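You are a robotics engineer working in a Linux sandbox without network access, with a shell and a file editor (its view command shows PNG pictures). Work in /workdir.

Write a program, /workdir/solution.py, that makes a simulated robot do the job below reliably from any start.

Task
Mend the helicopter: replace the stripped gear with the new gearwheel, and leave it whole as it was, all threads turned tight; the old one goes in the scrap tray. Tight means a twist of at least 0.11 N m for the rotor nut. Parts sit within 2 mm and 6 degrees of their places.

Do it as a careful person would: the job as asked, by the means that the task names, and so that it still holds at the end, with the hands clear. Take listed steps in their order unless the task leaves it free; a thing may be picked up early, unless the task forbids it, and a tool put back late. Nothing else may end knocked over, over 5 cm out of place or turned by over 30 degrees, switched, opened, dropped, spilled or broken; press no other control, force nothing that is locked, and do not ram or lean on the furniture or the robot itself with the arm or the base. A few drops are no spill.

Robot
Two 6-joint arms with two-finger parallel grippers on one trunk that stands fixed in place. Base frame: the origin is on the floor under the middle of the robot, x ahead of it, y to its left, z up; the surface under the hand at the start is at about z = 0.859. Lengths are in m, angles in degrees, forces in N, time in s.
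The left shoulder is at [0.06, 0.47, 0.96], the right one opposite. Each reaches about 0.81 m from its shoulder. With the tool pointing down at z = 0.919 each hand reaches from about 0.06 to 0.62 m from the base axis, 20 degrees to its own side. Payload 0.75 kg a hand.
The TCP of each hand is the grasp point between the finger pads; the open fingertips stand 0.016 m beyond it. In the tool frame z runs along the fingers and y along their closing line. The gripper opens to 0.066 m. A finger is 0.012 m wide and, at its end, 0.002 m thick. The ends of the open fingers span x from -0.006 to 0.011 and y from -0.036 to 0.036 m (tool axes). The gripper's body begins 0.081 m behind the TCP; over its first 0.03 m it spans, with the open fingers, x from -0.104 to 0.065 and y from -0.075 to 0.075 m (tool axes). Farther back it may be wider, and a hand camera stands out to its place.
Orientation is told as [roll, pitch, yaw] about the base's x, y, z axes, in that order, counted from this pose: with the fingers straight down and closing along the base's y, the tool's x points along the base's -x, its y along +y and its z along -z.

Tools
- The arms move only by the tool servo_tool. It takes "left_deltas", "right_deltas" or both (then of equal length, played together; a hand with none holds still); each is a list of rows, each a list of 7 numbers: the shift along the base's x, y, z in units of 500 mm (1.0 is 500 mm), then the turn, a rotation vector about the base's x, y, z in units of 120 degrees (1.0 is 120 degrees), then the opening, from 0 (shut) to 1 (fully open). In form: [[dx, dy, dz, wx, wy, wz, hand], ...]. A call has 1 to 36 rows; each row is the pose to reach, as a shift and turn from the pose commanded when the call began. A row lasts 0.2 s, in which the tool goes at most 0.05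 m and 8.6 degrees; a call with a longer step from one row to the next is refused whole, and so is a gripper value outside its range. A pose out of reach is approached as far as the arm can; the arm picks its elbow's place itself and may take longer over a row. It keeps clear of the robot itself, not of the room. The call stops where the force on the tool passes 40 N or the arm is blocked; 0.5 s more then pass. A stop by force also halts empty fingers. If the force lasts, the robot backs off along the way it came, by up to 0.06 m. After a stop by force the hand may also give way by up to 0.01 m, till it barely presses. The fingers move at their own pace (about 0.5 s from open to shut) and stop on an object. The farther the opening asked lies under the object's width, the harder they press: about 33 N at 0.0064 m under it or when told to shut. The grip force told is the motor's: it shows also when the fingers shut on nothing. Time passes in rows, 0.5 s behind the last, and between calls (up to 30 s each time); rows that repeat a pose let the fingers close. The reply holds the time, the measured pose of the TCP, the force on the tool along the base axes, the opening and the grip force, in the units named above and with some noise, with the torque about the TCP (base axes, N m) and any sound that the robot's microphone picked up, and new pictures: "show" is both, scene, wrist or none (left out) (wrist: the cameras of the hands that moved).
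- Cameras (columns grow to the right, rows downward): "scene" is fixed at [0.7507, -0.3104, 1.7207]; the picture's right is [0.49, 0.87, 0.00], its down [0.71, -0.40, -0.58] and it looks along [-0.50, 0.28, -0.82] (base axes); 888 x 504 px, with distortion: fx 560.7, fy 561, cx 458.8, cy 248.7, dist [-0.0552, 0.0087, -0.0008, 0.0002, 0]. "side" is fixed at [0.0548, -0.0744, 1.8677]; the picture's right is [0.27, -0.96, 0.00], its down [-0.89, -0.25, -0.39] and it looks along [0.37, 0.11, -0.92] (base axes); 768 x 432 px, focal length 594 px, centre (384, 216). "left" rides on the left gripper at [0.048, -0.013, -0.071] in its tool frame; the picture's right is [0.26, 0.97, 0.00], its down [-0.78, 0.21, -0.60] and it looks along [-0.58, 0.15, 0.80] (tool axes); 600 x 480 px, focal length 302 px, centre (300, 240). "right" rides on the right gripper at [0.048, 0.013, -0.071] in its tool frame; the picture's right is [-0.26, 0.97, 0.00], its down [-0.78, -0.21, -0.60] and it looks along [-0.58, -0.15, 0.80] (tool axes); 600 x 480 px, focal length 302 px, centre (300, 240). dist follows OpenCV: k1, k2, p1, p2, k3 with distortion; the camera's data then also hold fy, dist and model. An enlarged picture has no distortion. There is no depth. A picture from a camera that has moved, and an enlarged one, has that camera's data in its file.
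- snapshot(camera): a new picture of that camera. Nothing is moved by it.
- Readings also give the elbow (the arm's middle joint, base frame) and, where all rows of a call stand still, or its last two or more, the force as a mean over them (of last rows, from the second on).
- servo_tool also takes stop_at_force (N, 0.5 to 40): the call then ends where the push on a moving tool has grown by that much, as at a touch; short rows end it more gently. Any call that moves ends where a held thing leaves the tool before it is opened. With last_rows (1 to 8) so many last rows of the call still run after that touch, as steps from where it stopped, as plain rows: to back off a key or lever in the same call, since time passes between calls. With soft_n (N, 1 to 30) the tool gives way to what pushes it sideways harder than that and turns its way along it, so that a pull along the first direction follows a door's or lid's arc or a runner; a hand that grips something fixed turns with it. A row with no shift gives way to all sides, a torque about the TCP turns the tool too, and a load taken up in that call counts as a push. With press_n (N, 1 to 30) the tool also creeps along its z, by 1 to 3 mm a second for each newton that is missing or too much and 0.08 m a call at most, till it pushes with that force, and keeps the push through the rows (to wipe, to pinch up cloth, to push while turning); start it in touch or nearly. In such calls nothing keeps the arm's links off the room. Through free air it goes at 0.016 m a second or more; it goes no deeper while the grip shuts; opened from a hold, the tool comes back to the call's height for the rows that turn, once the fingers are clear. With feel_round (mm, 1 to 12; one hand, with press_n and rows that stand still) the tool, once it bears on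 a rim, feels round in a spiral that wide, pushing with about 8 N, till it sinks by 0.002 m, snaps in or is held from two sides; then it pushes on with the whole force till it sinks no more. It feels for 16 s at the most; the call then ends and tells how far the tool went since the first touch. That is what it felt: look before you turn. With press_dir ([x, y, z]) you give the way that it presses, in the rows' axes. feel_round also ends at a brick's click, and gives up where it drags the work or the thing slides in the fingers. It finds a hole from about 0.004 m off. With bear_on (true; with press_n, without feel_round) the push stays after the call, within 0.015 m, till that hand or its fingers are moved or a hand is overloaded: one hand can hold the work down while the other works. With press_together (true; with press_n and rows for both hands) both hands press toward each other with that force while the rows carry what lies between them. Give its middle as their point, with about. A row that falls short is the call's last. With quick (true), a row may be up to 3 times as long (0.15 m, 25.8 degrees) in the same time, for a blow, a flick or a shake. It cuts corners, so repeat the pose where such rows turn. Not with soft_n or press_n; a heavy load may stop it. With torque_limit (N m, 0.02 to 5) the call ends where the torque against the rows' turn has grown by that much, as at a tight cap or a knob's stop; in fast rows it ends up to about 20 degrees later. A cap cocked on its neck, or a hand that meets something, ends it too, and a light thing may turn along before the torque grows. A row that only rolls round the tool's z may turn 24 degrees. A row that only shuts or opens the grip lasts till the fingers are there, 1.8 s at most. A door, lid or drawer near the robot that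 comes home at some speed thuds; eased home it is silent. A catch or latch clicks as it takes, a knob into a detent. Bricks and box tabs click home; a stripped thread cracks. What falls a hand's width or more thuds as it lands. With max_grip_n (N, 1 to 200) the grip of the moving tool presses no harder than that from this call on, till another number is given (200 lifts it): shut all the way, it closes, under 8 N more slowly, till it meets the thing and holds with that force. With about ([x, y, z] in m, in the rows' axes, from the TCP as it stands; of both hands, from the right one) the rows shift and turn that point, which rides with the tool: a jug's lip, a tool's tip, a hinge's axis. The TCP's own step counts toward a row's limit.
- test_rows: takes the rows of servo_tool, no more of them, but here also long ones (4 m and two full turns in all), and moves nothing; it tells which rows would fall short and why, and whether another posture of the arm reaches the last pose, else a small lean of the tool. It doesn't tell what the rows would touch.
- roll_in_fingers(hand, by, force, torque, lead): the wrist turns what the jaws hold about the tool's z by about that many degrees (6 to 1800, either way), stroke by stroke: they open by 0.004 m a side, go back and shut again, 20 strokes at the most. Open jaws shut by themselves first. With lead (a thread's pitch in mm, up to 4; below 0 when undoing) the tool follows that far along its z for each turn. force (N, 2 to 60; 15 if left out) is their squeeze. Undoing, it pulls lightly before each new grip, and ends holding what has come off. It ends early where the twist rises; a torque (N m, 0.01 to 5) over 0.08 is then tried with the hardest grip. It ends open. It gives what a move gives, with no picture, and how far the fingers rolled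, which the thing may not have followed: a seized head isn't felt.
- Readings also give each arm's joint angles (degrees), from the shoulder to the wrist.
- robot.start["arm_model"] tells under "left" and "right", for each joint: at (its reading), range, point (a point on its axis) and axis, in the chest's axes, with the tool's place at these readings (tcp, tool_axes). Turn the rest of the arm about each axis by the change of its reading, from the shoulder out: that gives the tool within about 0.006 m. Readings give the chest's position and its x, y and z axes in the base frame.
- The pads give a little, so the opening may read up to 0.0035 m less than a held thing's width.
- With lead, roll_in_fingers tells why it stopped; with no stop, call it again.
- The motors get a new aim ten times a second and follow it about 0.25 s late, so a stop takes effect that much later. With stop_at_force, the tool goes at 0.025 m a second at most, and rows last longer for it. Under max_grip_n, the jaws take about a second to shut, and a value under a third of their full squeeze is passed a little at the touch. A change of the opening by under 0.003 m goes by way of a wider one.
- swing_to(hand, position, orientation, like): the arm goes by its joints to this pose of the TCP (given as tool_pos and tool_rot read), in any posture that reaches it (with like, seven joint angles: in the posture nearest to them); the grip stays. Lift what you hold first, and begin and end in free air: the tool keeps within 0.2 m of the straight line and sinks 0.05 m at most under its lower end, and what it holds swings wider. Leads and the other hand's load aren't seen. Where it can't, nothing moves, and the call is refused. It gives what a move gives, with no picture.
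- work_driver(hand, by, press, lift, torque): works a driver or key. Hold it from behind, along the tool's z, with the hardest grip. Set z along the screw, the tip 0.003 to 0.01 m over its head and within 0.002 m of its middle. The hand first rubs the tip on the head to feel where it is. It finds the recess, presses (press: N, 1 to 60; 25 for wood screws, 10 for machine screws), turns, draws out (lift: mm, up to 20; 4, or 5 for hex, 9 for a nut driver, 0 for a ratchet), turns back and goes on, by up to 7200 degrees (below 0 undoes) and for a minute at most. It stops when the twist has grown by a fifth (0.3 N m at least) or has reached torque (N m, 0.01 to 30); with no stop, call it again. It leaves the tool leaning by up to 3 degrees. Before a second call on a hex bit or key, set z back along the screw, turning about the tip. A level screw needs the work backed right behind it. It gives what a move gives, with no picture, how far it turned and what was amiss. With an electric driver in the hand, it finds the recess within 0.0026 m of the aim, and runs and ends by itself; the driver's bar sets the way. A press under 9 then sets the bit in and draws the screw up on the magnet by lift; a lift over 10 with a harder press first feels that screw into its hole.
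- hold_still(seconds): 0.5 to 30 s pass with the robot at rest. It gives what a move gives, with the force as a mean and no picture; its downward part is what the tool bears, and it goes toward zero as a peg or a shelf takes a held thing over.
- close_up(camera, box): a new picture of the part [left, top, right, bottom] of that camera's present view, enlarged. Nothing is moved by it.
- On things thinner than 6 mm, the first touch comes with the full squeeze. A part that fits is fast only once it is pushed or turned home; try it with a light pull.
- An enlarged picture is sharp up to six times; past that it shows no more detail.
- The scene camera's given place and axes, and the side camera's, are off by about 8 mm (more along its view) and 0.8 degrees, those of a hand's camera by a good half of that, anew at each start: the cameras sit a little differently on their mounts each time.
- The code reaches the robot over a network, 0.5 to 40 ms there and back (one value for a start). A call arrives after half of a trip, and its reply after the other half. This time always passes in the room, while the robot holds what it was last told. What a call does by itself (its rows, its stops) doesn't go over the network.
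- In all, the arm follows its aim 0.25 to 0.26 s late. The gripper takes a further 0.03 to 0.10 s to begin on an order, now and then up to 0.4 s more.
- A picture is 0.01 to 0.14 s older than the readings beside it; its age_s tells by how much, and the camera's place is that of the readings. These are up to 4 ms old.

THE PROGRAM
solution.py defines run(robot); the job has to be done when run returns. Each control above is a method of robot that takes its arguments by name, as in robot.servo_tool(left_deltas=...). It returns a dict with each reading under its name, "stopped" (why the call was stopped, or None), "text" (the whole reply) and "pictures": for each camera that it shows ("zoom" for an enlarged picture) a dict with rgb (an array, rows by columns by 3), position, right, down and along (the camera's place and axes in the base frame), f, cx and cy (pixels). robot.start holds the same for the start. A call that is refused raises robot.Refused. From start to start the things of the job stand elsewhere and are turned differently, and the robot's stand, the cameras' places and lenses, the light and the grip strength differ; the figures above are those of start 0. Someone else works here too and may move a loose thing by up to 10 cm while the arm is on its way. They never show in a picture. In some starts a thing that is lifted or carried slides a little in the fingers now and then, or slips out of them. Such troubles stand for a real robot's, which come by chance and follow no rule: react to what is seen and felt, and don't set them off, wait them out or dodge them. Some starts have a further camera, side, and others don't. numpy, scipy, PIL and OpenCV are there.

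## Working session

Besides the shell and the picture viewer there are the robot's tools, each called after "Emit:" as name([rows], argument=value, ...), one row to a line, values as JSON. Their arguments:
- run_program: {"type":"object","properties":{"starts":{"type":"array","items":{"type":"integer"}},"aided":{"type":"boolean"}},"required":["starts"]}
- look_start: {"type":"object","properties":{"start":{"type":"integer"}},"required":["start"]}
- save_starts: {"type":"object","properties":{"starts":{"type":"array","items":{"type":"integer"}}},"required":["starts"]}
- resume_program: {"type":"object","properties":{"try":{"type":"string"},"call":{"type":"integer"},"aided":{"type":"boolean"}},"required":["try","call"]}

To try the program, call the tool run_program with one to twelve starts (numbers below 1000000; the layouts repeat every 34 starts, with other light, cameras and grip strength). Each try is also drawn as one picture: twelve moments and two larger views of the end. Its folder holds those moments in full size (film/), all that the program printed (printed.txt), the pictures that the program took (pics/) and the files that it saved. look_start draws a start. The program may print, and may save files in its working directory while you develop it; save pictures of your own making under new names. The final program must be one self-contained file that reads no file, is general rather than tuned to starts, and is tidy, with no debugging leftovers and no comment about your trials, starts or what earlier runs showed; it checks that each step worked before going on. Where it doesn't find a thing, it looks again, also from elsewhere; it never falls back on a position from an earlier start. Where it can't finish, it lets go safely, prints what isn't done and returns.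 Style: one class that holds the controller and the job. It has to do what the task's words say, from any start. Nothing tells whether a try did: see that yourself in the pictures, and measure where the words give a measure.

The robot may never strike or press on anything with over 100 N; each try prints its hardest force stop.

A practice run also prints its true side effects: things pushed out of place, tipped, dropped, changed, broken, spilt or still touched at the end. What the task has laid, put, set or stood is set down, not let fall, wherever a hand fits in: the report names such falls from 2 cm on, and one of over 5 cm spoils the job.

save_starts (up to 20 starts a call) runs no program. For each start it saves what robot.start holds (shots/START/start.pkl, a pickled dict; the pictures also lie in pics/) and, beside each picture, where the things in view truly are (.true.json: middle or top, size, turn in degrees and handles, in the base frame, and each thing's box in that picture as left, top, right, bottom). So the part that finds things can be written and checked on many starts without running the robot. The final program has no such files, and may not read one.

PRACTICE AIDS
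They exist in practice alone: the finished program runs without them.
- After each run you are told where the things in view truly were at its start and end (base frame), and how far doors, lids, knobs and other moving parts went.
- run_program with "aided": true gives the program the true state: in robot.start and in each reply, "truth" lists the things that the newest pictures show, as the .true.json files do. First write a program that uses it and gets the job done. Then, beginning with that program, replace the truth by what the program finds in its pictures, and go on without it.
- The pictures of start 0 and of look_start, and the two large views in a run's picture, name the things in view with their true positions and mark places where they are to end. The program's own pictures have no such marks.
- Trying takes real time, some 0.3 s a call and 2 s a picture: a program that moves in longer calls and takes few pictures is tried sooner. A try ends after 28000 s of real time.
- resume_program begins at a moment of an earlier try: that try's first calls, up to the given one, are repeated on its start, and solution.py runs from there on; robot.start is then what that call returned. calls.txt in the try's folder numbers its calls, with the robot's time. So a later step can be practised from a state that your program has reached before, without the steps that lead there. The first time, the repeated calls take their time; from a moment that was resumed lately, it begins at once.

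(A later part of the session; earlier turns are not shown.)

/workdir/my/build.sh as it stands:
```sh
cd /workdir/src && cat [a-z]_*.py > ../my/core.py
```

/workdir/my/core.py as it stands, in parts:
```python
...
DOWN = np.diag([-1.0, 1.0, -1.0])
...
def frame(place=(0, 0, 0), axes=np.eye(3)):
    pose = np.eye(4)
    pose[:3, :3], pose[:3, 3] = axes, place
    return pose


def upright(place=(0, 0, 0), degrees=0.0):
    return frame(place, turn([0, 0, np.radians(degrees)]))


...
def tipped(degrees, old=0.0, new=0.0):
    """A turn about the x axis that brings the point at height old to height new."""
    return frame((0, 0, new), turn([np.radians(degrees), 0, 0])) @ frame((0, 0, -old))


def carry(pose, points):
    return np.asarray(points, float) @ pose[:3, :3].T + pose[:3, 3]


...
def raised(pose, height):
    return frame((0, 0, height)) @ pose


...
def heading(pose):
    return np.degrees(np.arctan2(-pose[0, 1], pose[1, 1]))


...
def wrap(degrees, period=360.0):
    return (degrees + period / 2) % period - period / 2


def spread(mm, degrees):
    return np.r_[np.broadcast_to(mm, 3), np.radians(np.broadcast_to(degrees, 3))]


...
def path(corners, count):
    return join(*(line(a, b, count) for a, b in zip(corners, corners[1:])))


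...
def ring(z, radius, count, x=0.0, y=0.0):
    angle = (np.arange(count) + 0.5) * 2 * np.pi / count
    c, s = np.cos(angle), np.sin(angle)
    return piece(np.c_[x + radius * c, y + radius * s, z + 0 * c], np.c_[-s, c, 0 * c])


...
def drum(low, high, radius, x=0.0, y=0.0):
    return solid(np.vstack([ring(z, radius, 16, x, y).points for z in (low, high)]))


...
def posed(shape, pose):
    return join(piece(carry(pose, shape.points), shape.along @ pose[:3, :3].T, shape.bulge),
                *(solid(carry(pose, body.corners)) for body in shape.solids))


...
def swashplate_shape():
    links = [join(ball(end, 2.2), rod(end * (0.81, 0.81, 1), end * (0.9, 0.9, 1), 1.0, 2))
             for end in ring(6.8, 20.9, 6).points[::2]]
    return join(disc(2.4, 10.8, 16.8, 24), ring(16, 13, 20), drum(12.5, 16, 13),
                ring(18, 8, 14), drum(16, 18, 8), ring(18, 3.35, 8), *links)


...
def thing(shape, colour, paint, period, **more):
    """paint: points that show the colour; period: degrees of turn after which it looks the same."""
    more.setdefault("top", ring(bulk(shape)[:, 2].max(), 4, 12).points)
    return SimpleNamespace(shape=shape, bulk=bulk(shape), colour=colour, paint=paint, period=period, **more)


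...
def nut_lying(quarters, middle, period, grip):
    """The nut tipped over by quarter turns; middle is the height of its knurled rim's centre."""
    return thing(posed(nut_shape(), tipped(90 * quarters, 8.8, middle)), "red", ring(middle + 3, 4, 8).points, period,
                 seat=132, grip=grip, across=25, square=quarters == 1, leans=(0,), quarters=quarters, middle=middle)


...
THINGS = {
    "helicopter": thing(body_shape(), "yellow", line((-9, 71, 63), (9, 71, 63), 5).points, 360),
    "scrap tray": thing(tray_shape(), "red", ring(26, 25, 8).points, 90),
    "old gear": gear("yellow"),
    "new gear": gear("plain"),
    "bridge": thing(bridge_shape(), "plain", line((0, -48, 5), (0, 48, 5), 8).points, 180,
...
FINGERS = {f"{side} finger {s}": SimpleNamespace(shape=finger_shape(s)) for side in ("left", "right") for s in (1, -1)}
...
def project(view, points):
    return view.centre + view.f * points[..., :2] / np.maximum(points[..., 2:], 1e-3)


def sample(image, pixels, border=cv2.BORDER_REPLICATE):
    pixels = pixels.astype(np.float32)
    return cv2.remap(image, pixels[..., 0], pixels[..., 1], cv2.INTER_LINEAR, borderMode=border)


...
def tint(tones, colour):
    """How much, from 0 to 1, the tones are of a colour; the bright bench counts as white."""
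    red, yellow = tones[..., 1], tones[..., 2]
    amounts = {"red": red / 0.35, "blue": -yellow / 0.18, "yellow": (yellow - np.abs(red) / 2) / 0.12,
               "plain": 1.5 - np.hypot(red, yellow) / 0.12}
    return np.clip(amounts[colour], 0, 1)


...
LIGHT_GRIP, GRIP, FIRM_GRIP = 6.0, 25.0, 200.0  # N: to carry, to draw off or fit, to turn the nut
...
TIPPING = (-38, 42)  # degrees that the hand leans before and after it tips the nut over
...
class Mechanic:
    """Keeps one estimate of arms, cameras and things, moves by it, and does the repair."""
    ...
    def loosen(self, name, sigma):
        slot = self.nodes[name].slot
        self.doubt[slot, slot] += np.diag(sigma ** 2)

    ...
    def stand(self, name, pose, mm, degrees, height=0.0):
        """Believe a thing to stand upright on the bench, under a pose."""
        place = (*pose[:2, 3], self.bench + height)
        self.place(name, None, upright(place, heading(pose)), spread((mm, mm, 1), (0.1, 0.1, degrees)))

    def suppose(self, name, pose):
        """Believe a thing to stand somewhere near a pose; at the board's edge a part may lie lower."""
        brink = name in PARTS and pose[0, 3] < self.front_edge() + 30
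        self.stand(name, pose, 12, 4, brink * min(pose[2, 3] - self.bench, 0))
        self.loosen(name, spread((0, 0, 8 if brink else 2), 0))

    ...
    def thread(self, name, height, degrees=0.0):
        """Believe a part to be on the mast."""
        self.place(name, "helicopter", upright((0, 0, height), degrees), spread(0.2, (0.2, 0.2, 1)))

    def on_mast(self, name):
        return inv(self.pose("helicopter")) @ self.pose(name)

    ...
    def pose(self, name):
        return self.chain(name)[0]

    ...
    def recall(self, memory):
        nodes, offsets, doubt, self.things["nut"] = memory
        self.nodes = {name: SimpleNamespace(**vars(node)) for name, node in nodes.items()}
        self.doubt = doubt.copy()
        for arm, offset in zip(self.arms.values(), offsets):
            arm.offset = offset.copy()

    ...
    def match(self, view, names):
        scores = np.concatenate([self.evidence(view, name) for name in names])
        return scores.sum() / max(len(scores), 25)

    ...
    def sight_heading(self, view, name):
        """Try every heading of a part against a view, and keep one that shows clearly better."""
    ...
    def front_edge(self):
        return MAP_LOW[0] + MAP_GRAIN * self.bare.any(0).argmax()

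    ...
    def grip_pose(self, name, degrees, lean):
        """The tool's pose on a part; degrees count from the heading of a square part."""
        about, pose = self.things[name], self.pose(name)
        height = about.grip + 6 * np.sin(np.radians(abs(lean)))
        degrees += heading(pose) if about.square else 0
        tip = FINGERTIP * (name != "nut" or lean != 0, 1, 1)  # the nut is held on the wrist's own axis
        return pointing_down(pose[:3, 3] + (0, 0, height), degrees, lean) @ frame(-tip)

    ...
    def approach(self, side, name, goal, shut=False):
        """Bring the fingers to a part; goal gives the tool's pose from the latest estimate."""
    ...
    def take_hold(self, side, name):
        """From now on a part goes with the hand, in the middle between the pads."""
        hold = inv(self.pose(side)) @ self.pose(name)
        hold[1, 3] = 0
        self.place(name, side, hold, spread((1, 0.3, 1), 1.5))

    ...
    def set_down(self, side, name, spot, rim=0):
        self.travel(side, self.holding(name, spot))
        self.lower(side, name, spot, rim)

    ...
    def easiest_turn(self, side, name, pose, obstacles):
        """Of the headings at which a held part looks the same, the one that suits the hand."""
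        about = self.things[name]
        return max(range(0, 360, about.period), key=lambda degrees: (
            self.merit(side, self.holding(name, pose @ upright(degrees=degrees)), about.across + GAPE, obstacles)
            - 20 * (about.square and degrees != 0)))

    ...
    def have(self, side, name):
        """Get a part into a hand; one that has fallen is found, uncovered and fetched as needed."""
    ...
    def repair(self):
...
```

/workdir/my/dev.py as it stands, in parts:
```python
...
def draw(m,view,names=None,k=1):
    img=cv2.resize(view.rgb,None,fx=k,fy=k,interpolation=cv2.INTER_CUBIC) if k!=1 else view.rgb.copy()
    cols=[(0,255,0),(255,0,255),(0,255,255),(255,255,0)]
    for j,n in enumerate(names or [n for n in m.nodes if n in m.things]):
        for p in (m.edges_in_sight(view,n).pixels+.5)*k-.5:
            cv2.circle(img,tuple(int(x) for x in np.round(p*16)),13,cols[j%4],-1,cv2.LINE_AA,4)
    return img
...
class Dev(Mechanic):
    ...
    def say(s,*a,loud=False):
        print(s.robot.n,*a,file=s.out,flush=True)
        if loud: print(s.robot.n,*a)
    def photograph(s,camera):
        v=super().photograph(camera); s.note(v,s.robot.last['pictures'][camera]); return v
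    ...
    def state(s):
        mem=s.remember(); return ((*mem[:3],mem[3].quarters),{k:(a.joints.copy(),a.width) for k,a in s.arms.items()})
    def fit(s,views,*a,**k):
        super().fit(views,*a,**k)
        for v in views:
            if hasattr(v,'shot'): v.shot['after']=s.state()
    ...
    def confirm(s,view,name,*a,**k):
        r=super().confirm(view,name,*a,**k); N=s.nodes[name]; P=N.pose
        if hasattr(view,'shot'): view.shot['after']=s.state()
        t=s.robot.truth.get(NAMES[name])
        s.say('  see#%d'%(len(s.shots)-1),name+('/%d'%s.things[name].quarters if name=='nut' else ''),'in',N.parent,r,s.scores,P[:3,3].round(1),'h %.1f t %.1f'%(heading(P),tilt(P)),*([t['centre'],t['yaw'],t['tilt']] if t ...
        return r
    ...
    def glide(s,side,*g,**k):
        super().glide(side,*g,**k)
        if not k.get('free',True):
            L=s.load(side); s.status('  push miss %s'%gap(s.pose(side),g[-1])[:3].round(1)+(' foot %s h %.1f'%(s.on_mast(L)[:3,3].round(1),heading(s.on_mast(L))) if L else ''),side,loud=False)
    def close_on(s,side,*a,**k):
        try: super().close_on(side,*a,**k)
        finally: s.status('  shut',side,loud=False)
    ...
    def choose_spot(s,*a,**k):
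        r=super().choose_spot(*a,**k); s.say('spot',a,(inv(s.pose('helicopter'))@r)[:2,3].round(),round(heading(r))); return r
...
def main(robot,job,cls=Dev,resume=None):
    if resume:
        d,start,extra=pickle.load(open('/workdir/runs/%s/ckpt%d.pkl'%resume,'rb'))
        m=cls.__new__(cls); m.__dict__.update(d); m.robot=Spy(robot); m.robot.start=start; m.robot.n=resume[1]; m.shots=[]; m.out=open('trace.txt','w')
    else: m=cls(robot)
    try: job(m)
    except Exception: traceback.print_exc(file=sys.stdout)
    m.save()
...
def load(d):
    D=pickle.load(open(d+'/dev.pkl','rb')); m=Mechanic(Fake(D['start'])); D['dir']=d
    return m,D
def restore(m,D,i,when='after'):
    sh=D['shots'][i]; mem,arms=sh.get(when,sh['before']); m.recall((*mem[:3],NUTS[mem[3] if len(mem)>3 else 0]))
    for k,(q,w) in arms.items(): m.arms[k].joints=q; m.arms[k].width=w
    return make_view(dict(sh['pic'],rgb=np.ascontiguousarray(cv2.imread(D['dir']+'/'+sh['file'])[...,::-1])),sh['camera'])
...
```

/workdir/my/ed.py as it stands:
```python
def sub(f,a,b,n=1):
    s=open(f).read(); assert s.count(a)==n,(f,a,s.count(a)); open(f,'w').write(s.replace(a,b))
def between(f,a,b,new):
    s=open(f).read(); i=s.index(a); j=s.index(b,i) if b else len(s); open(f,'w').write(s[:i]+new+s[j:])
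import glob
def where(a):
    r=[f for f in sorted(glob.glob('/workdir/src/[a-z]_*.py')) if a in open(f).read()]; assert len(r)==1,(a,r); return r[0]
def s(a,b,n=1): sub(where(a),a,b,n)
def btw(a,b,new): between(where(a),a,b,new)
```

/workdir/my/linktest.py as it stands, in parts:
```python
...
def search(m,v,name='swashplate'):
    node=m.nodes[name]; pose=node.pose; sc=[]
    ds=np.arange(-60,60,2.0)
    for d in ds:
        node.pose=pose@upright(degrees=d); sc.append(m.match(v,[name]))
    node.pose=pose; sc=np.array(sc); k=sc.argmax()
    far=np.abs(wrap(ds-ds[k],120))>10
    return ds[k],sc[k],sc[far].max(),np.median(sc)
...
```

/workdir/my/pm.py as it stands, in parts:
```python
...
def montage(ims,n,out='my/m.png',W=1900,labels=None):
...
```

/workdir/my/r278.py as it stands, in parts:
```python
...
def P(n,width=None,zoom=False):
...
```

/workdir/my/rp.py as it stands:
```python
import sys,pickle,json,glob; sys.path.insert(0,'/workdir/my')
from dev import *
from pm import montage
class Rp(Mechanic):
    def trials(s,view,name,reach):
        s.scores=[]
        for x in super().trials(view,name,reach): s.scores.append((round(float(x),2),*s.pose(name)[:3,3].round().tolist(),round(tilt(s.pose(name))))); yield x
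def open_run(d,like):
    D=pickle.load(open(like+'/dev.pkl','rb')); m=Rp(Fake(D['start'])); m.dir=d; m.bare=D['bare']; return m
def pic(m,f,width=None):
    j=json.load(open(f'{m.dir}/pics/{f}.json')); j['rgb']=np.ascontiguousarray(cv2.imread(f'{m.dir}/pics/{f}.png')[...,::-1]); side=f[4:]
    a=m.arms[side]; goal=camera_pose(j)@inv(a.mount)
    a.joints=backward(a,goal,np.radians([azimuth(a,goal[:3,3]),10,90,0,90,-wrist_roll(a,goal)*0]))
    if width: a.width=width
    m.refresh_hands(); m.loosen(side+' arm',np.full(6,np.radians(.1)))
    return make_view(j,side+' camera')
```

View /workdir/my/m.png

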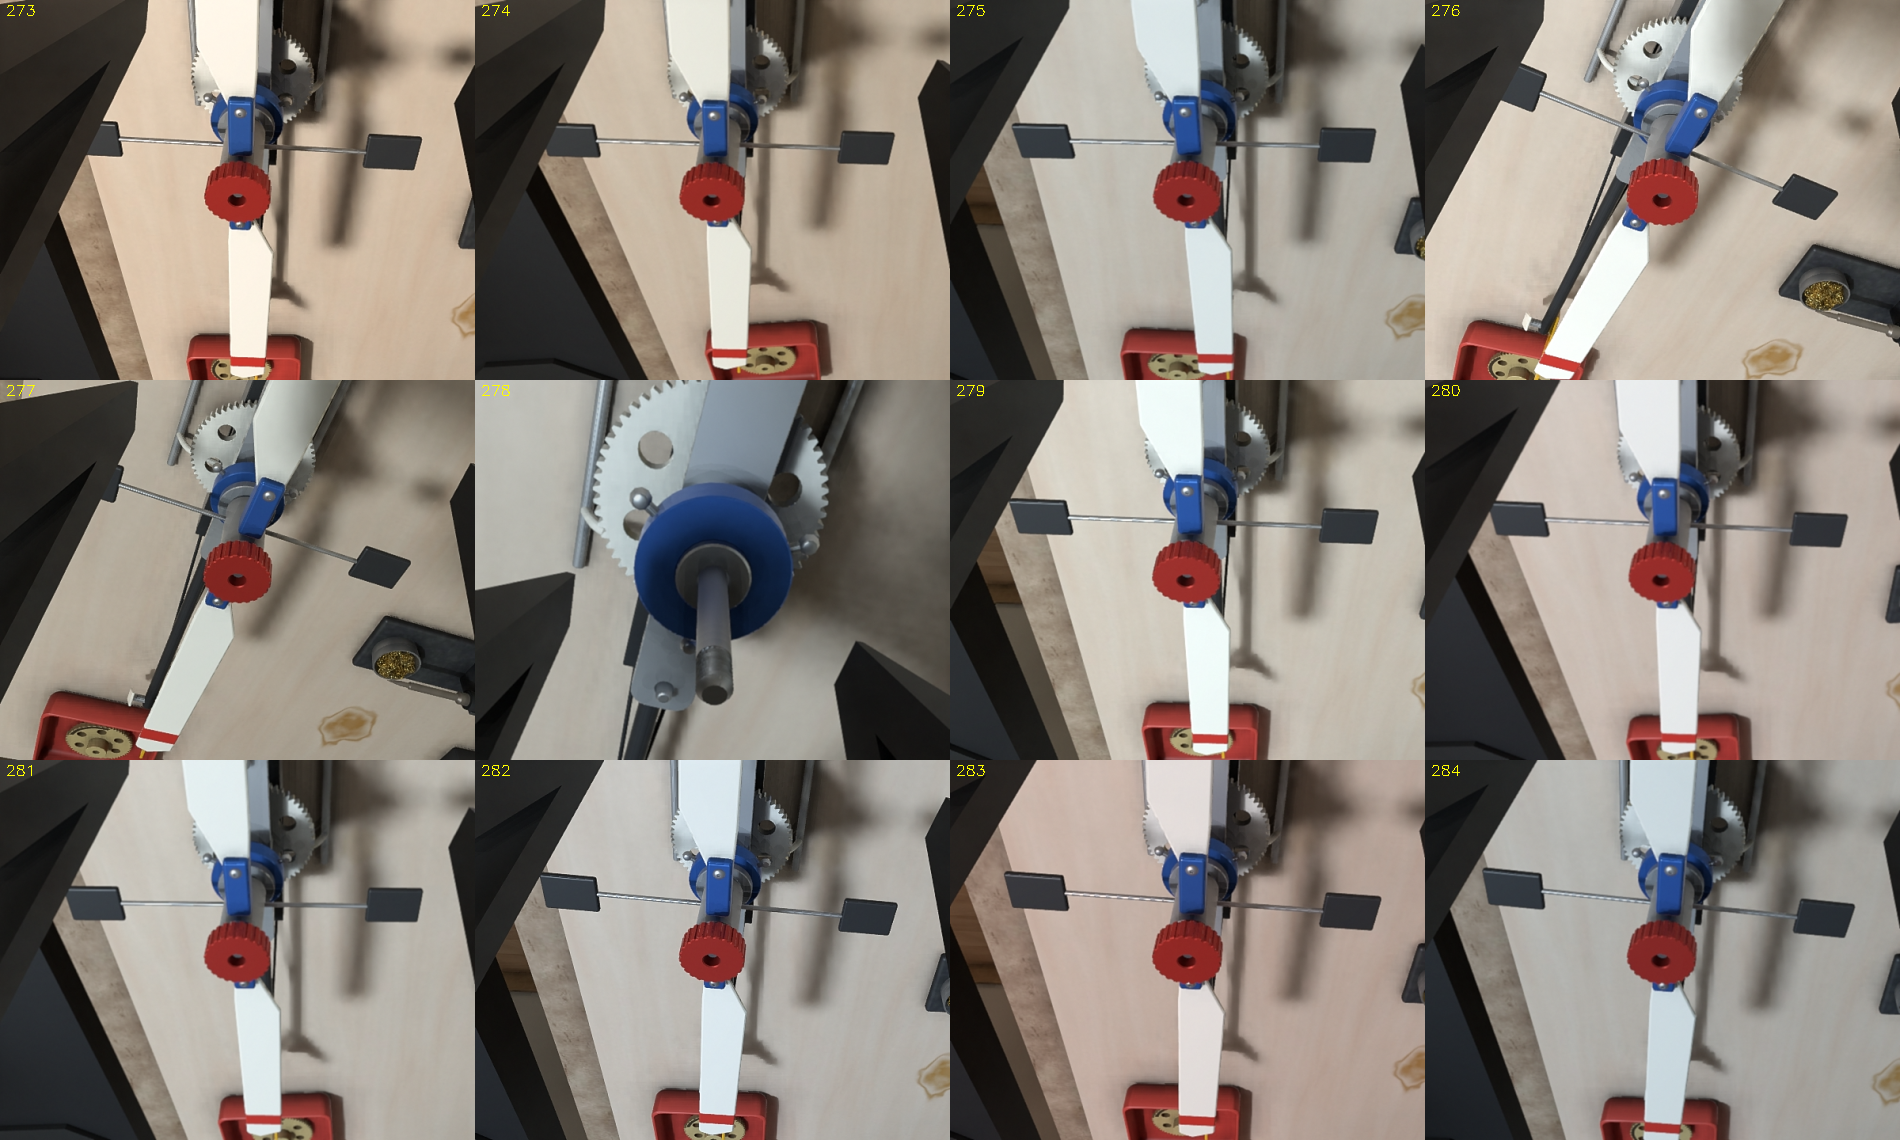

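```bash
cd /workdir/my; cp -r ../src src_v8; python3 - <<'E'
from ed import *
s('''                ring(18, 8, 14), drum(16, 18, 8), ring(18, 3.35, 8), *links)''',
  '''                ring(18, 8, 14), ring(0, 8, 14), drum(0, 18, 8), ring(18, 3.35, 8), ring(0, 3.35, 8), *links)''')
s('''NUTS = (nut_lying(0''','''def swashplate_lying(pose, face, grip):
    """face is the height of the blue plate's upper side."""
    return thing(posed(swashplate_shape(), pose), "blue", ring(face, 15.3, 12).points, 120,
                 seat=84, grip=grip, across=33.6, square=True, leans=(0, 10, 20))


UPTURNED_SWASHPLATE = swashplate_lying(frame((0, 0, 18), DOWN), 15.6, 7.0)
NUTS = (nut_lying(0''')
btw('''    "swashplate": thing(swashplate_shape()''','''    "rotor head": thing(''','''    "swashplate": swashplate_lying(np.eye(4), 10.8, 3.5),
''')
s('''self.doubt.copy(), self.things["nut"])''','''self.doubt.copy(), dict(self.things))''')
s('''        nodes, offsets, doubt, self.things["nut"] = memory
''','''        nodes, offsets, doubt, things = memory
''')
s('''        self.doubt = doubt.copy()
''','''        self.doubt, self.things = doubt.copy(), dict(things)
''')
s('''        pixels = project(view, carry(inv(self.pose(view.camera)) @ self.pose(name), about.paint))
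        return tint(sample(view.tones, pixels[None]), about.colour).mean() > 0.2
''','''        return self.tinted(view, name, about.paint) > 0.2

    def tinted(self, view, name, points):
        pixels = project(view, carry(inv(self.pose(view.camera)) @ self.pose(name), points))
        return tint(sample(view.tones, pixels[None]), self.things[name].colour).mean()
''')
E
bash build.sh
python3 - <<'E'
from ed import sub
sub('dev.py','''return ((*mem[:3],mem[3].quarters),{k''','''return ((*mem[:3],mem[3]['nut'].quarters,mem[3]['swashplate'] is UPTURNED_SWASHPLATE),{k''')
sub('dev.py','''m.recall((*mem[:3],NUTS[mem[3] if len(mem)>3 else 0]))''','''m.recall((*mem[:3],{**THINGS,**FINGERS,'nut':NUTS[mem[3] if len(mem)>3 else 0],**({'swashplate':UPTURNED_SWASHPLATE} if len(mem)>4 and mem[4] else {})}))''')
E
cat > face.py <<'E'
from dev import *
import glob,re
res=[]
for d in sorted(glob.glob('/workdir/runs/*/dev.pkl')):
    if int(d.split('/')[-2][:3])<31: continue
    m,D=load(os.path.dirname(d))
    for l in open(os.path.dirname(d)+'/trace.txt'):
        g=re.search(r'see#(\d+) swashplate in (\w+) True',l)
        if g and g[2]!='helicopter':
            v=restore(m,D,int(g[1])); 
            if m.nodes['swashplate'].parent=='helicopter': continue
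            res.append((m.tinted(v,'swashplate',ring(16,10.5,12).points),m.tinted(v,'swashplate',m.things['swashplate'].paint),d.split('/')[-2],g[1],g[2],l.split()[-1]))
res.sort(reverse=True); print(len(res),np.percentile([r[0] for r in res],[50,90,99]),np.percentile([r[1] for r in res],[1,10,50]))
for r in res[:14]: print(r)
E
python3 face.py
cat > r278b.py <<'E'
exec(open('r278.py').read().split("m.thread('new gear'")[0])
m.bare[20:,20:]=True
ims=[]
m.stand('swashplate',upright((440,370,0)),20,20)
for n,w in ((245,66),(247,66),(251,49.6),(253,49.6),(270,49.6),(439,49.6),(441,49.6),(456,66),(458,66),(461,49.6),(463,49.6)):
    v=P(n,w); r=m.confirm(v,'swashplate',140)
    print(n,r,m.scores[-1],'%.2f %.2f'%(m.tinted(v,'swashplate',ring(16,10.5,12).points),m.tinted(v,'swashplate',m.things['swashplate'].paint)),m.things['swashplate'] is UPTURNED_SWASHPLATE,m.pose('swashplate')[:3,3].round(1),round(heading(m.pose('swashplate'))),round(m.match(v,['swashplate']),2))
    ims.append(draw(m,v,['swashplate']))
montage(ims,4,out='/workdir/my/m.png')
E
python3 r278b.py
```

```text
496 [0.25 0.51 0.54] [0.51 0.61 0.75]
(np.float32(0.5822939), np.float32(1.0), '038_start240', '88', 'None', '0')
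(np.float32(0.54912716), np.float32(0.90141946), '038_start240', '89', 'None', '0')
(np.float32(0.5434092), np.float32(1.0), '039_start236', '88', 'None', '0')
(np.float32(0.5420692), np.float32(1.0), '039_start230', '96', 'None', '0')
(np.float32(0.5403396), np.float32(0.9888241), '031_start225', '41', 'None', '0')
(np.float32(0.5392568), np.float32(0.9993339), '038_start243', '41', 'None', '0')
(np.float32(0.5387235), np.float32(1.0), '038_start246', '88', 'None', '0')
(np.float32(0.53867877), np.float32(1.0), '037_start228', '87', 'None', '0')
(np.float32(0.5359116), np.float32(0.8748098), '038_start240', '40', 'left', '0')
(np.float32(0.53457993), np.float32(0.90433246), '038_start246', '89', 'None', '0')
(np.float32(0.5331387), np.float32(0.87367994), '038_start243', '40', 'left', '0')
(np.float32(0.53195244), np.float32(1.0), '031_start215', '91', 'None', '0')
(np.float32(0.5308154), np.float32(1.0), '035_start214', '57', 'None', '0')
(np.float32(0.53058755), np.float32(1.0), '031_start225', '96', 'None', '0')
fingers 0.7567735
8 True [(0.14, 389.0, 231.0, 868.0, 0), (0.55, 387.0, 221.0, 868.0, 0)]
11 True [(0.49, 387.0, 223.0, 868.0, 0)]
14 True [(0.51, 386.0, 222.0, 868.0, 0)]
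16 True [(0.54, 386.0, 223.0, 868.0, 0)]
868.0513383396022
245 True (0.28, 453.0, 469.0, 855.0, 15) 1.00 1.00 False [447.7 354.1 868.1] 17 0.43
247 True (0.2, 456.0, 468.0, 859.0, 8) 1.00 1.00 False [447.8 354.1 868.2] 17 0.46
251 True (0.22, 449.0, 468.0, 863.0, 19) 1.00 1.00 False [447.3 354.7 868.2] 17 0.43
253 True (0.18, 594.0, 411.0, 885.0, 11) 1.00 1.00 False [446.6 355.8 869.3] 18 0.39
270 True (0.24, 449.0, 470.0, 858.0, 4) 1.00 1.00 False [476.3 395.6 869.6] -5 0.4
439 True (0.15, 614.0, 419.0, 861.0, 4) 1.00 1.00 False [476.7 395.7 869.3] -4 0.42
441 True (0.09, 540.0, 409.0, 863.0, 14) 1.00 1.00 False [477.4 395.5 869.4] -4 0.4
456 True (0.17, 615.0, 422.0, 865.0, 8) 1.00 1.00 False [472.2 394.7 869.3] -4 0.46
458 True (0.48, 473.0, 395.0, 869.0, 0) 1.00 1.00 False [472.5 395.4 869.2] -4 0.48
461 True (0.16, 603.0, 424.0, 878.0, 13) 1.00 1.00 False [473.3 396.1 869.1] -4 0.43
463 True (0.09, 540.0, 398.0, 864.0, 16) 1.00 1.00 False [473.9 396.  869.2] -4 0.41
```

```bash
cd /workdir/my; python3 - <<'E'
from ed import *
btw('''        return self.tinted(view, name, about.paint) > 0.2''','''    def sight_heading(''','''        return tint(self.tones_at(view, name, about.paint), about.colour).mean() > 0.2

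    def tones_at(self, view, name, points):
        pixels = project(view, carry(inv(self.pose(view.camera)) @ self.pose(name), points))
        return sample(view.tones, pixels[None])[0]

''')
E
bash build.sh
python3 - <<'E'
from ed import sub
R="""-np.median(m.tones_at(v,'swashplate',ring(16,10.5,12).points)[:,2]),-np.percentile(m.tones_at(v,'swashplate',m.things['swashplate'].paint)[:,2],25)"""
O="""m.tinted(v,'swashplate',ring(16,10.5,12).points),m.tinted(v,'swashplate',m.things['swashplate'].paint)"""
sub('face.py',O,R); sub('r278b.py',O,R)
sub('face.py',"res.sort(reverse=True)","res=[(r[0]/r[1],*r) for r in res]; res.sort(reverse=True); print(np.percentile([r[1] for r in res],[50,90,99,100]),np.percentile([r[2] for r in res],[0,1,10,50]))")
E
python3 face.py | head -8; python3 r278b.py | tail -11
```

```text
[0.05 0.09 0.1  0.1 ] [0.24 0.27 0.32 0.42]
496 [0.12 0.19 0.21] [-0.21 -0.01  0.05]
(np.float32(0.21792081), np.float32(0.10484816), np.float32(0.48112965), '038_start240', '88', 'None', '0')
(np.float32(0.21762353), np.float32(0.07244149), np.float32(0.33287525), '035_start214', '105', 'None', '0')
(np.float32(0.21431935), np.float32(0.098243475), np.float32(0.4583976), '039_start230', '96', 'None', '0')
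(np.float32(0.21235149), np.float32(0.09548084), np.float32(0.44963583), '031_start216', '96', 'None', '0')
(np.float32(0.21216872), np.float32(0.093212545), np.float32(0.43933216), '034_start214', '60', 'None', '0')
(np.float32(0.20839718), np.float32(0.08884369), np.float32(0.42631906), '034_start214', '73', 'None', '0')
245 True (0.28, 453.0, 469.0, 855.0, 15) 0.47 0.46 False [447.7 354.1 868.1] 17 0.43
247 True (0.2, 456.0, 468.0, 859.0, 8) 0.47 0.45 False [447.8 354.1 868.2] 17 0.46
251 True (0.22, 449.0, 468.0, 863.0, 19) 0.48 0.47 False [447.3 354.7 868.2] 17 0.43
253 True (0.18, 594.0, 411.0, 885.0, 11) 0.43 0.49 False [446.6 355.8 869.3] 18 0.39
270 True (0.24, 449.0, 470.0, 858.0, 4) 0.48 0.48 False [476.3 395.6 869.6] -5 0.4
439 True (0.15, 614.0, 419.0, 861.0, 4) 0.49 0.47 False [476.7 395.7 869.3] -4 0.42
441 True (0.09, 540.0, 409.0, 863.0, 14) 0.36 0.44 False [477.4 395.5 869.4] -4 0.4
456 True (0.17, 615.0, 422.0, 865.0, 8) 0.47 0.44 False [472.2 394.7 869.3] -4 0.46
458 True (0.48, 473.0, 395.0, 869.0, 0) 0.47 0.44 False [472.5 395.4 869.2] -4 0.48
461 True (0.16, 603.0, 424.0, 878.0, 13) 0.49 0.46 False [473.3 396.1 869.1] -4 0.43
463 True (0.09, 540.0, 398.0, 864.0, 16) 0.33 0.43 False [473.9 396.  869.2] -4 0.41
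```

```bash
cd /workdir/my; python3 - <<'E'
from ed import *
s('''    def sight_boss(self, view):''','''    def sight_face(self, view):
        """The swashplate has a grey ring on top: where that is as blue as its plate, it lies upside down."""
        name = "swashplate"
        inner, outer = (-self.tones_at(view, name, points)[:, 2]
                        for points in (ring(16, 10.5, 12).points, self.things[name].paint))
        about = UPTURNED_SWASHPLATE if np.median(inner) > 0.5 * np.percentile(outer, 75) else THINGS[name]
        if about is not self.things[name]:
            self.things[name] = about
            self.loosen(name, spread(2, 0))
            self.fit([view], [name])

    def sight_boss(self, view):''')
btw('''        if name == "swashplate":
            self.sight_heading(view, name)''','''        return True

    def viewpoint''','''        loose = self.nodes[name].parent != "helicopter"
        if name == "swashplate":
            if loose:
                self.sight_face(view)
            self.sight_heading(view, name)
        if name == "nut" and loose and not self.things[name].square:
            self.sight_boss(view)
''')
s('''    def let_go(self, side, name):''','''    def right_swashplate(self):
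        """Tip a held, upturned swashplate onto its rim, and roll it on in the fingers until it topples."""
        name = "swashplate"
        spot = self.choose_spot("left", name, tipping=True)
        self.set_down("left", name, spot)
        lying = heading(spot) - 90
        self.approach("left", name, lambda: self.grip_pose(
            name, wrap(lying + 90 - heading(self.pose(name)) + wrap(heading(self.pose(name)) - lying - 90, 120)) - 90,
            TIPPING[0]))
        self.close_on("left", name, LIGHT_GRIP)
        foot = upright(self.pose(name)[:3, 3], heading(self.pose("left")) + 90)
        on_rim = foot @ tipped(TIPPING[0] - TIPPING[1], 11.4, 17.3) @ inv(foot) @ self.pose("left")
        onward = frame(foot[:3, 1] * ROLL_ON)
        self.suppose(name, onward @ onward @ foot)
        self.things[name] = THINGS[name]
        self.glide("left", raised(self.pose("left"), 30), raised(on_rim, 14), pace=4, free=False)
        self.glide("left", raised(on_rim, -4), onward @ raised(on_rim, -5), pace=1.5, free=False)
        self.let_go("left", name)

    def let_go(self, side, name):''')
s('''ASIDES = [''','''ROLL_ON = 13.0  # how far the swashplate is then rolled over its rim
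ASIDES = [''')
s('''        self.have("left", name)
        degrees = self.easiest_turn("left", name, raised''','''        self.have("left", name)
        if self.things[name] is UPTURNED_SWASHPLATE:
            self.right_swashplate()
            raise InterruptedError(f"the {name} lay upside down")
        degrees = self.easiest_turn("left", name, raised''')
s('''        lying = heading(spot) - 90
        self.approach("left", name, lambda: self.grip_pose(
            name, wrap(lying + 90 - heading(self.pose(name)) + wrap(heading(self.pose(name)) - lying - 90, 120)) - 90,
            TIPPING[0]))
''','''        self.approach("left", name, lambda: self.grip_pose(name, -90, TIPPING[0]))
''')
E
bash build.sh
cat > room.py <<'E'
from dev import *
import glob,re
seen=set()
for d in sorted(glob.glob('/workdir/runs/*/dev.pkl'))[::-1]:
    n=d.split('/')[-2]
    if int(n[:3])<31 or n[4:] in seen: continue
    m,D=load(os.path.dirname(d))
    if 'bare' not in D: continue
    idx=[i for i,s in enumerate(D['shots']) if s['tag']=='mount swashplate' and s['before'][0][0]['swashplate'].parent=='left']
    if not idx: continue
    seen.add(n[4:]); restore(m,D,idx[0]); m.bare=D['bare']; m.bench=m.pose('helicopter')[2,3]; m.things['swashplate']=UPTURNED_SWASHPLATE
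    try:
        sp=m.choose_spot('left','swashplate',tipping=True); print(n,(inv(m.pose('helicopter'))@sp)[:2,3].round(),round(heading(sp)),'edge',round(sp[0,3]-m.front_edge()),'head',m.on_mast('rotor head')[:2,3].round(),'nut',m.on_mast('nut')[:2,3].round())
    except RuntimeError as e: print(n,e,'head',m.on_mast('rotor head')[:2,3].round(),'nut',m.on_mast('nut')[:2,3].round())
E
python3 room.py;  python3 r278b.py | tail -11
```

```text
039_start236 [122. 452.] 3 edge 234 head [ 32. 411.] nut [ 94. 227.]
039_start230 [-166.  415.] 180 edge 96 head [-13. 449.] nut [ 50. 262.]
038_start249 [ 80. 528.] 0 edge 216 head [ -2. 348.] nut [ 89. 231.]
038_start248 [ 88. 538.] 1 edge 222 head [  4. 343.] nut [ 92. 241.]
038_start247 [ 96. 450.] 1 edge 219 head [  7. 507.] nut [109. 207.]
038_start246 [-45. 502.] -178 edge 78 head [ 43. 444.] nut [101. 227.]
038_start244 [ 79. 532.] -178 edge 201 head [  1. 345.] nut [ 81. 244.]
038_start243 [-87. 260.] 179 edge 153 head [ 27. 469.] nut [102. 208.]
038_start241 [108. 543.] -180 edge 207 head [ 36. 337.] nut [133. 209.]
038_start240 [ 64. 527.] 177 edge 219 head [-13. 342.] nut [ 97. 223.]
038_start239 [-31. 290.] 179 edge 111 head [ 38. 515.] nut [-13. 326.]
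038_start238 [ 86. 532.] 1 edge 207 head [ 10. 344.] nut [ 88. 233.]
037_start237 [141. 453.] -174 edge 228 head [ 56. 489.] nut [146. 252.]
037_start235 [-94. 528.] 180 edge 234 head [-11. 348.] nut [-63. 251.]
037_start234 [108. 522.] -178 edge 216 head [ 21. 346.] nut [ 98. 226.]
037_start232 [-89. 483.] 178 edge 120 head [ -5. 433.] nut [-62. 268.]
037_start229 [ 90. 297.] -1 edge 231 head [  1. 362.] nut [ 73. 243.]
037_start228 [ 99. 402.] -176 edge 213 head [ 14. 345.] nut [ 95. 228.]
037_start227 [ 72. 544.] 180 edge 210 head [  0. 355.] nut [ 82. 248.]
037_start226 [110. 419.] -177 edge 234 head [ 25. 504.] nut [ 23. 277.]
032_start217 [ 79. 541.] 3 edge 204 head [ -2. 346.] nut [103. 223.]
031_start225 [104. 418.] -177 edge 225 head [ 17. 459.] nut [114. 246.]
031_start224 [-54. 303.] 4 edge 66 head [ 71. 491.] nut [  9. 305.]
031_start223 [142. 389.] -172 edge 222 head [ 59. 447.] nut [ 92. 225.]
031_start222 [ 90. 520.] -179 edge 225 head [ -2. 340.] nut [106. 241.]
031_start221 [-90. 399.] 178 edge 102 head [ -2. 457.] nut [ 60. 260.]
031_start220 [ 68. 526.] 180 edge 207 head [ -4. 347.] nut [ 98. 211.]
031_start219 [ 62. 405.] 179 edge 258 head [-27. 340.] nut [ 81. 251.]
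031_start216 [ 72. 540.] 0 edge 216 head [ -7. 350.] nut [ 84. 232.]
031_start215 [ 70. 532.] -1 edge 219 head [ -8. 342.] nut [ 77. 245.]
245 True (0.28, 453.0, 469.0, 855.0, 15) 0.48 0.45 True [446.6 354.3 867.5] 17 0.52
247 True (0.53, 447.0, 354.0, 867.0, 0) 0.47 0.45 True [447.1 354.2 866.9] 17 0.53
251 True (0.54, 447.0, 354.0, 867.0, 0) 0.48 0.47 True [447.  354.4 866.9] 17 0.54
253 True (0.62, 446.0, 356.0, 868.0, 0) 0.46 0.49 True [446.2 355.6 867.9] 18 0.62
270 True (0.6, 476.0, 396.0, 868.0, 0) 0.48 0.48 True [475.8 395.5 868.2] -5 0.6
439 True (0.54, 476.0, 395.0, 868.0, 0) 0.49 0.47 True [476.3 395.4 868. ] -5 0.54
441 True (0.57, 477.0, 396.0, 868.0, 0) 0.38 0.44 True [476.9 395.5 868. ] -4 0.57
456 True (0.54, 476.0, 395.0, 868.0, 0) 0.47 0.44 True [476.3 395.4 867.6] -4 0.54
458 True (0.52, 476.0, 396.0, 868.0, 0) 0.47 0.44 True [476.3 395.5 867.5] -5 0.52
461 True (0.54, 476.0, 396.0, 868.0, 0) 0.49 0.47 True [476.1 395.8 867.5] -5 0.54
463 True (0.58, 475.0, 396.0, 868.0, 0) 0.37 0.43 True [475.5 396.2 867.6] -4 0.58
```

```bash
cd /workdir/my; python3 - <<'E'
from ed import *
btw('''        foot = upright(self.pose(name)[:3, 3], heading(self.pose("left")) + 90)
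        on_rim''','''    def let_go(self''','''        foot = upright(self.pose(name)[:3, 3], heading(self.pose("left")) + 90)
        self.take_hold("left", name)
        on_rim = foot @ tipped(TIPPING[0] - TIPPING[1], 11.4, 17.3) @ inv(foot) @ self.pose("left")
        onward = frame(foot[:3, 1] * ROLL_ON)
        self.glide("left", raised(self.pose("left"), 30), raised(on_rim, 14), pace=4, free=False)
        self.glide("left", raised(on_rim, -4), onward @ raised(on_rim, -5), pace=1.5, free=False)
        self.things[name] = THINGS[name]
        self.suppose(name, onward @ onward @ foot)
        self.let_go("left", name)

''')
E
bash build.sh
cat > ../solution.py <<'E'
import sys; sys.path.insert(0,'/workdir/my')
from dev import *
class T(Dev):
    watch=False
    def tell(s,tag):
        Mechanic.photograph(s,'left') if False else s.photograph('left')
        t=s.robot.truth['swashplate']; s.say(tag,t['centre'],t['yaw'],t['tilt'],loud=True)
    def glide(s,side,*g,**k):
        super().glide(side,*g,**k)
        if s.watch and not k.get('free',True): s.tell('   pushed F=%s'%s.reply['left_wrist_force'])
    def close_on(s,side,name,*a):
        super().close_on(side,name,*a)
        if sys._getframe(1).f_code.co_name=='right_swashplate': s.watch=True
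    def right_swashplate(s):
        try: super().right_swashplate()
        finally: s.watch=False; s.tell('ROLLED')
    def flip(s):
        s.have('left','swashplate')
        if s.things['swashplate'] is not UPTURNED_SWASHPLATE: s.right_swashplate()
    def steps(s): return super().steps()[:4]+[('flip',s.flip),('mount',s.mount,'swashplate'),('tell',s.tell,'END')]
def run(robot): main(robot,lambda m:m.repair(),T)
E
```

```text
(no output)
```

Emit:
run_program(starts=[278,275,276], aided=true)

```text
start 278: the program ran to its end; ended at 363 s after 210 calls; force stops 0; side effects: none; picture: runs/047_start278/film.png
truly, at the start (base frame, m): gearwheel middle [0.282, 0.431, 0.876], turned 80.0 degrees; bearing bridge middle [0.398, 0.22, 0.945], turned -90.0 degrees; swashplate middle [0.398, 0.22, 0.961], turned -90.0 degrees; rotor head middle [0.398, 0.22, 0.985], turned -90.0 degrees; rotor nut middle [0.398, 0.22, 1.006], turned -90.0 degrees; stripped gear middle [0.398, 0.22, 0.928], turned -90.0 degrees; scrap tray top [0.363, -0.165, 0.872], turned -90.0 degrees; model helicopter middle [0.398, 0.142, 0.938], turned -90.0 degrees; nut driver middle [0.555, 0.37, 0.877], turned 180.0 degrees; flight battery middle [0.615, 0.441, 0.883], turned 91.0 degrees; blue battery plus lead middle [0.603, 0.537, 0.872]; blue battery minus lead middle [0.611, 0.537, 0.872]; white battery plug middle [0.557, 0.66, 0.872], turned 179.0 degrees; blue battery plug middle [0.61, 0.61, 0.872], turned 1.0 degrees; speed controller board middle [0.59, 0.24, 0.882], turned -90.0 degrees; scrap tray middle [0.363, -0.165, 0.881], turned -90.0 degrees
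truly, at the end (base frame, m): gearwheel middle [0.282, 0.431, 0.876], turned 80.0 degrees; bearing bridge middle [0.393, 0.218, 0.945], turned -88.0 degrees; swashplate middle [0.466, 0.758, 0.877], turned 91.0 degrees; rotor head middle [0.392, 0.569, 0.883], turned 92.0 degrees; rotor nut middle [0.48, 0.45, 0.874], turned 12.0 degrees; stripped gear middle [0.394, 0.219, 0.928], turned -88.0 degrees; scrap tray top [0.363, -0.165, 0.872], turned -90.0 degrees; white battery plug middle [0.557, 0.66, 0.872], turned 179.0 degrees; white battery minus lead middle [0.559, 0.733, 0.872]; blue battery plus lead middle [0.603, 0.537, 0.872]; nut driver middle [0.555, 0.37, 0.877], turned 180.0 degrees; white battery plus lead middle [0.566, 0.733, 0.872]; blue battery plug middle [0.61, 0.61, 0.872], turned 1.0 degrees; blue battery minus lead middle [0.611, 0.537, 0.872]; flight battery middle [0.615, 0.441, 0.883], turned 91.0 degrees; model helicopter middle [0.396, 0.141, 0.938], turned -88.0 degrees
truly, parts that move: throttle stick turns from -27 (shut) to 27 (open) degrees: -27 at the start, -27 to -27 on the way, -27 at the end; pitch stick turns from 0 (shut) to 27 (open) degrees: -0 at the start, -0 to -0 on the way, -0 at the end; tape measure hook slides from 0 (shut) to 50 (open) mm: -0 at the start, -0 to -0 on the way, -0 at the end; temperature dial turns from 0 (shut) to 240 (open) degrees: 0 at the start, 0 to 0 on the way, 0 at the end; roll gimbal turns from 0 (shut) to 25 (open) degrees: 0 at the start, 0 to 0 on the way, 0 at the end; transmitter power switch turns from -12 (shut) to 12 (open) degrees: -12 at the start, -12 to -12 on the way, -12 at the end
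208 ROLLED [0.466, 0.758, 0.877] 91.0 0
Stopped: the left arm does not reach so far. Not done: flip; mount; tell.

start 275: the program ran to its end; ended at 525 s after 282 calls; force stops 0; side effects: none; picture: runs/047_start275/film.png
truly, at the start (base frame, m): gearwheel middle [0.318, 0.236, 0.876], turned 133.0 degrees; bearing bridge middle [0.448, 0.12, 0.945], turned -90.0 degrees; swashplate middle [0.448, 0.12, 0.961], turned -90.0 degrees; rotor head middle [0.448, 0.12, 0.985], turned -90.0 degrees; rotor nut middle [0.448, 0.12, 1.006], turned -90.0 degrees; stripped gear middle [0.448, 0.12, 0.928], turned -90.0 degrees; scrap tray top [0.413, -0.265, 0.872], turned -90.0 degrees; model helicopter middle [0.448, 0.042, 0.938], turned -90.0 degrees; scrap tray middle [0.413, -0.265, 0.881], turned -90.0 degrees; nut driver middle [0.605, 0.27, 0.877], turned 180.0 degrees; speed controller board middle [0.64, 0.14, 0.882], turned -90.0 degrees
truly, at the end (base frame, m): gearwheel middle [0.318, 0.236, 0.876], turned 133.0 degrees; bearing bridge middle [0.444, 0.12, 0.945], turned -90.0 degrees; swashplate middle [0.512, 0.666, 0.884], turned 178.0 degrees; rotor head middle [0.444, 0.47, 0.883], turned -90.0 degrees; rotor nut middle [0.524, 0.369, 0.874], turned 8.0 degrees; stripped gear middle [0.444, 0.121, 0.928], turned -90.0 degrees; scrap tray top [0.413, -0.265, 0.872], turned -90.0 degrees; white battery plug middle [0.607, 0.56, 0.872], turned 179.0 degrees; white battery minus lead middle [0.609, 0.633, 0.872]; white battery plus lead middle [0.616, 0.633, 0.872]; scrap tray middle [0.413, -0.265, 0.881], turned -90.0 degrees; flight battery middle [0.608, 0.729, 0.883], turned -91.0 degrees
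truly, parts that move: pitch stick turns from 0 (shut) to 27 (open) degrees: -0 at the start, -0 to -0 on the way, -0 at the end; roll gimbal turns from 0 (shut) to 25 (open) degrees: 0 at the start, 0 to 0 on the way, 0 at the end; tape measure hook slides from 0 (shut) to 50 (open) mm: -0 at the start, -0 to -0 on the way, -0 at the end; rear left motor turns from 0 (shut) to 360 (open) degrees: -0 at the start, -0 to -0 on the way, -0 at the end; temperature dial turns from 0 (shut) to 240 (open) degrees: 0 at the start, 0 to 0 on the way, 0 at the end; throttle stick turns from -27 (shut) to 27 (open) degrees: -27 at the start, -27 to -27 on the way, -27 at the end; transmitter power switch turns from -12 (shut) to 12 (open) degrees: -12 at the start, -12 to -12 on the way, -12 at the end; charge button slides from 0 (shut) to 2 (open) mm: -0 at the start, -0 to -0 on the way, -0 at the end
211    pushed F=[-11.9, -8.4, -0.5] [0.517, 0.655, 0.901] -93.0 80
213    pushed F=[-11.5, -9.3, 2.0] [0.518, 0.666, 0.885] 177.0 90
216 ROLLED [0.512, 0.666, 0.884] 178.0 90
Stopped: the swashplate is nowhere to be seen. Not done: mount; tell.

start 276: the program ran to its end; ended at 642 s after 327 calls; force stops 0; side effects: none; picture: runs/047_start276/film.png
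truly, at the start (base frame, m): gearwheel middle [0.36, 0.47, 0.876], turned 41.0 degrees; bearing bridge middle [0.448, 0.27, 0.945], turned -90.0 degrees; swashplate middle [0.448, 0.27, 0.961], turned -90.0 degrees; rotor head middle [0.448, 0.27, 0.985], turned -90.0 degrees; rotor nut middle [0.448, 0.27, 1.006], turned -90.0 degrees; stripped gear middle [0.448, 0.27, 0.928], turned -90.0 degrees; scrap tray top [0.413, -0.115, 0.872], turned -90.0 degrees; model helicopter middle [0.448, 0.192, 0.938], turned -90.0 degrees
truly, at the end (base frame, m): gearwheel middle [0.36, 0.47, 0.876], turned 41.0 degrees; bearing bridge middle [0.446, 0.268, 0.945], turned -90.0 degrees; swashplate middle [0.347, 0.138, 0.884], turned -180.0 degrees; rotor head middle [0.452, 0.616, 0.883], turned 89.0 degrees; rotor nut middle [0.543, 0.516, 0.874], turned 26.0 degrees; stripped gear middle [0.446, 0.269, 0.928], turned -90.0 degrees; scrap tray top [0.413, -0.115, 0.872], turned -90.0 degrees; model helicopter middle [0.445, 0.191, 0.938], turned -90.0 degrees; nut driver middle [0.605, 0.42, 0.877], turned 180.0 degrees; white battery plug middle [0.607, 0.71, 0.872], turned 179.0 degrees
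truly, parts that move: pitch stick turns from 0 (shut) to 27 (open) degrees: -0 at the start, -0 to -0 on the way, -0 at the end; tape measure hook slides from 0 (shut) to 50 (open) mm: -0 at the start, -0 to -0 on the way, -0 at the end; temperature dial turns from 0 (shut) to 240 (open) degrees: 0 at the start, 0 to 0 on the way, 0 at the end; throttle stick turns from -27 (shut) to 27 (open) degrees: -27 at the start, -27 to -27 on the way, -27 at the end; transmitter power switch turns from -12 (shut) to 12 (open) degrees: -12 at the start, -12 to -12 on the way, -12 at the end; yaw gimbal turns from 0 (shut) to 25 (open) degrees: 0 at the start, 0 to 0 on the way, 0 at the end; roll gimbal turns from 0 (shut) to 25 (open) degrees: 0 at the start, 0 to 0 on the way, 0 at the end
221    pushed F=[-6.4, 10.9, 0.5] [0.353, 0.15, 0.901] 90.0 80
223    pushed F=[-5.0, 9.3, 1.5] [0.353, 0.138, 0.885] -136.0 90
226 ROLLED [0.347, 0.138, 0.884] -180.0 90
Stopped: the swashplate is nowhere to be seen. Not done: mount; tell.
```

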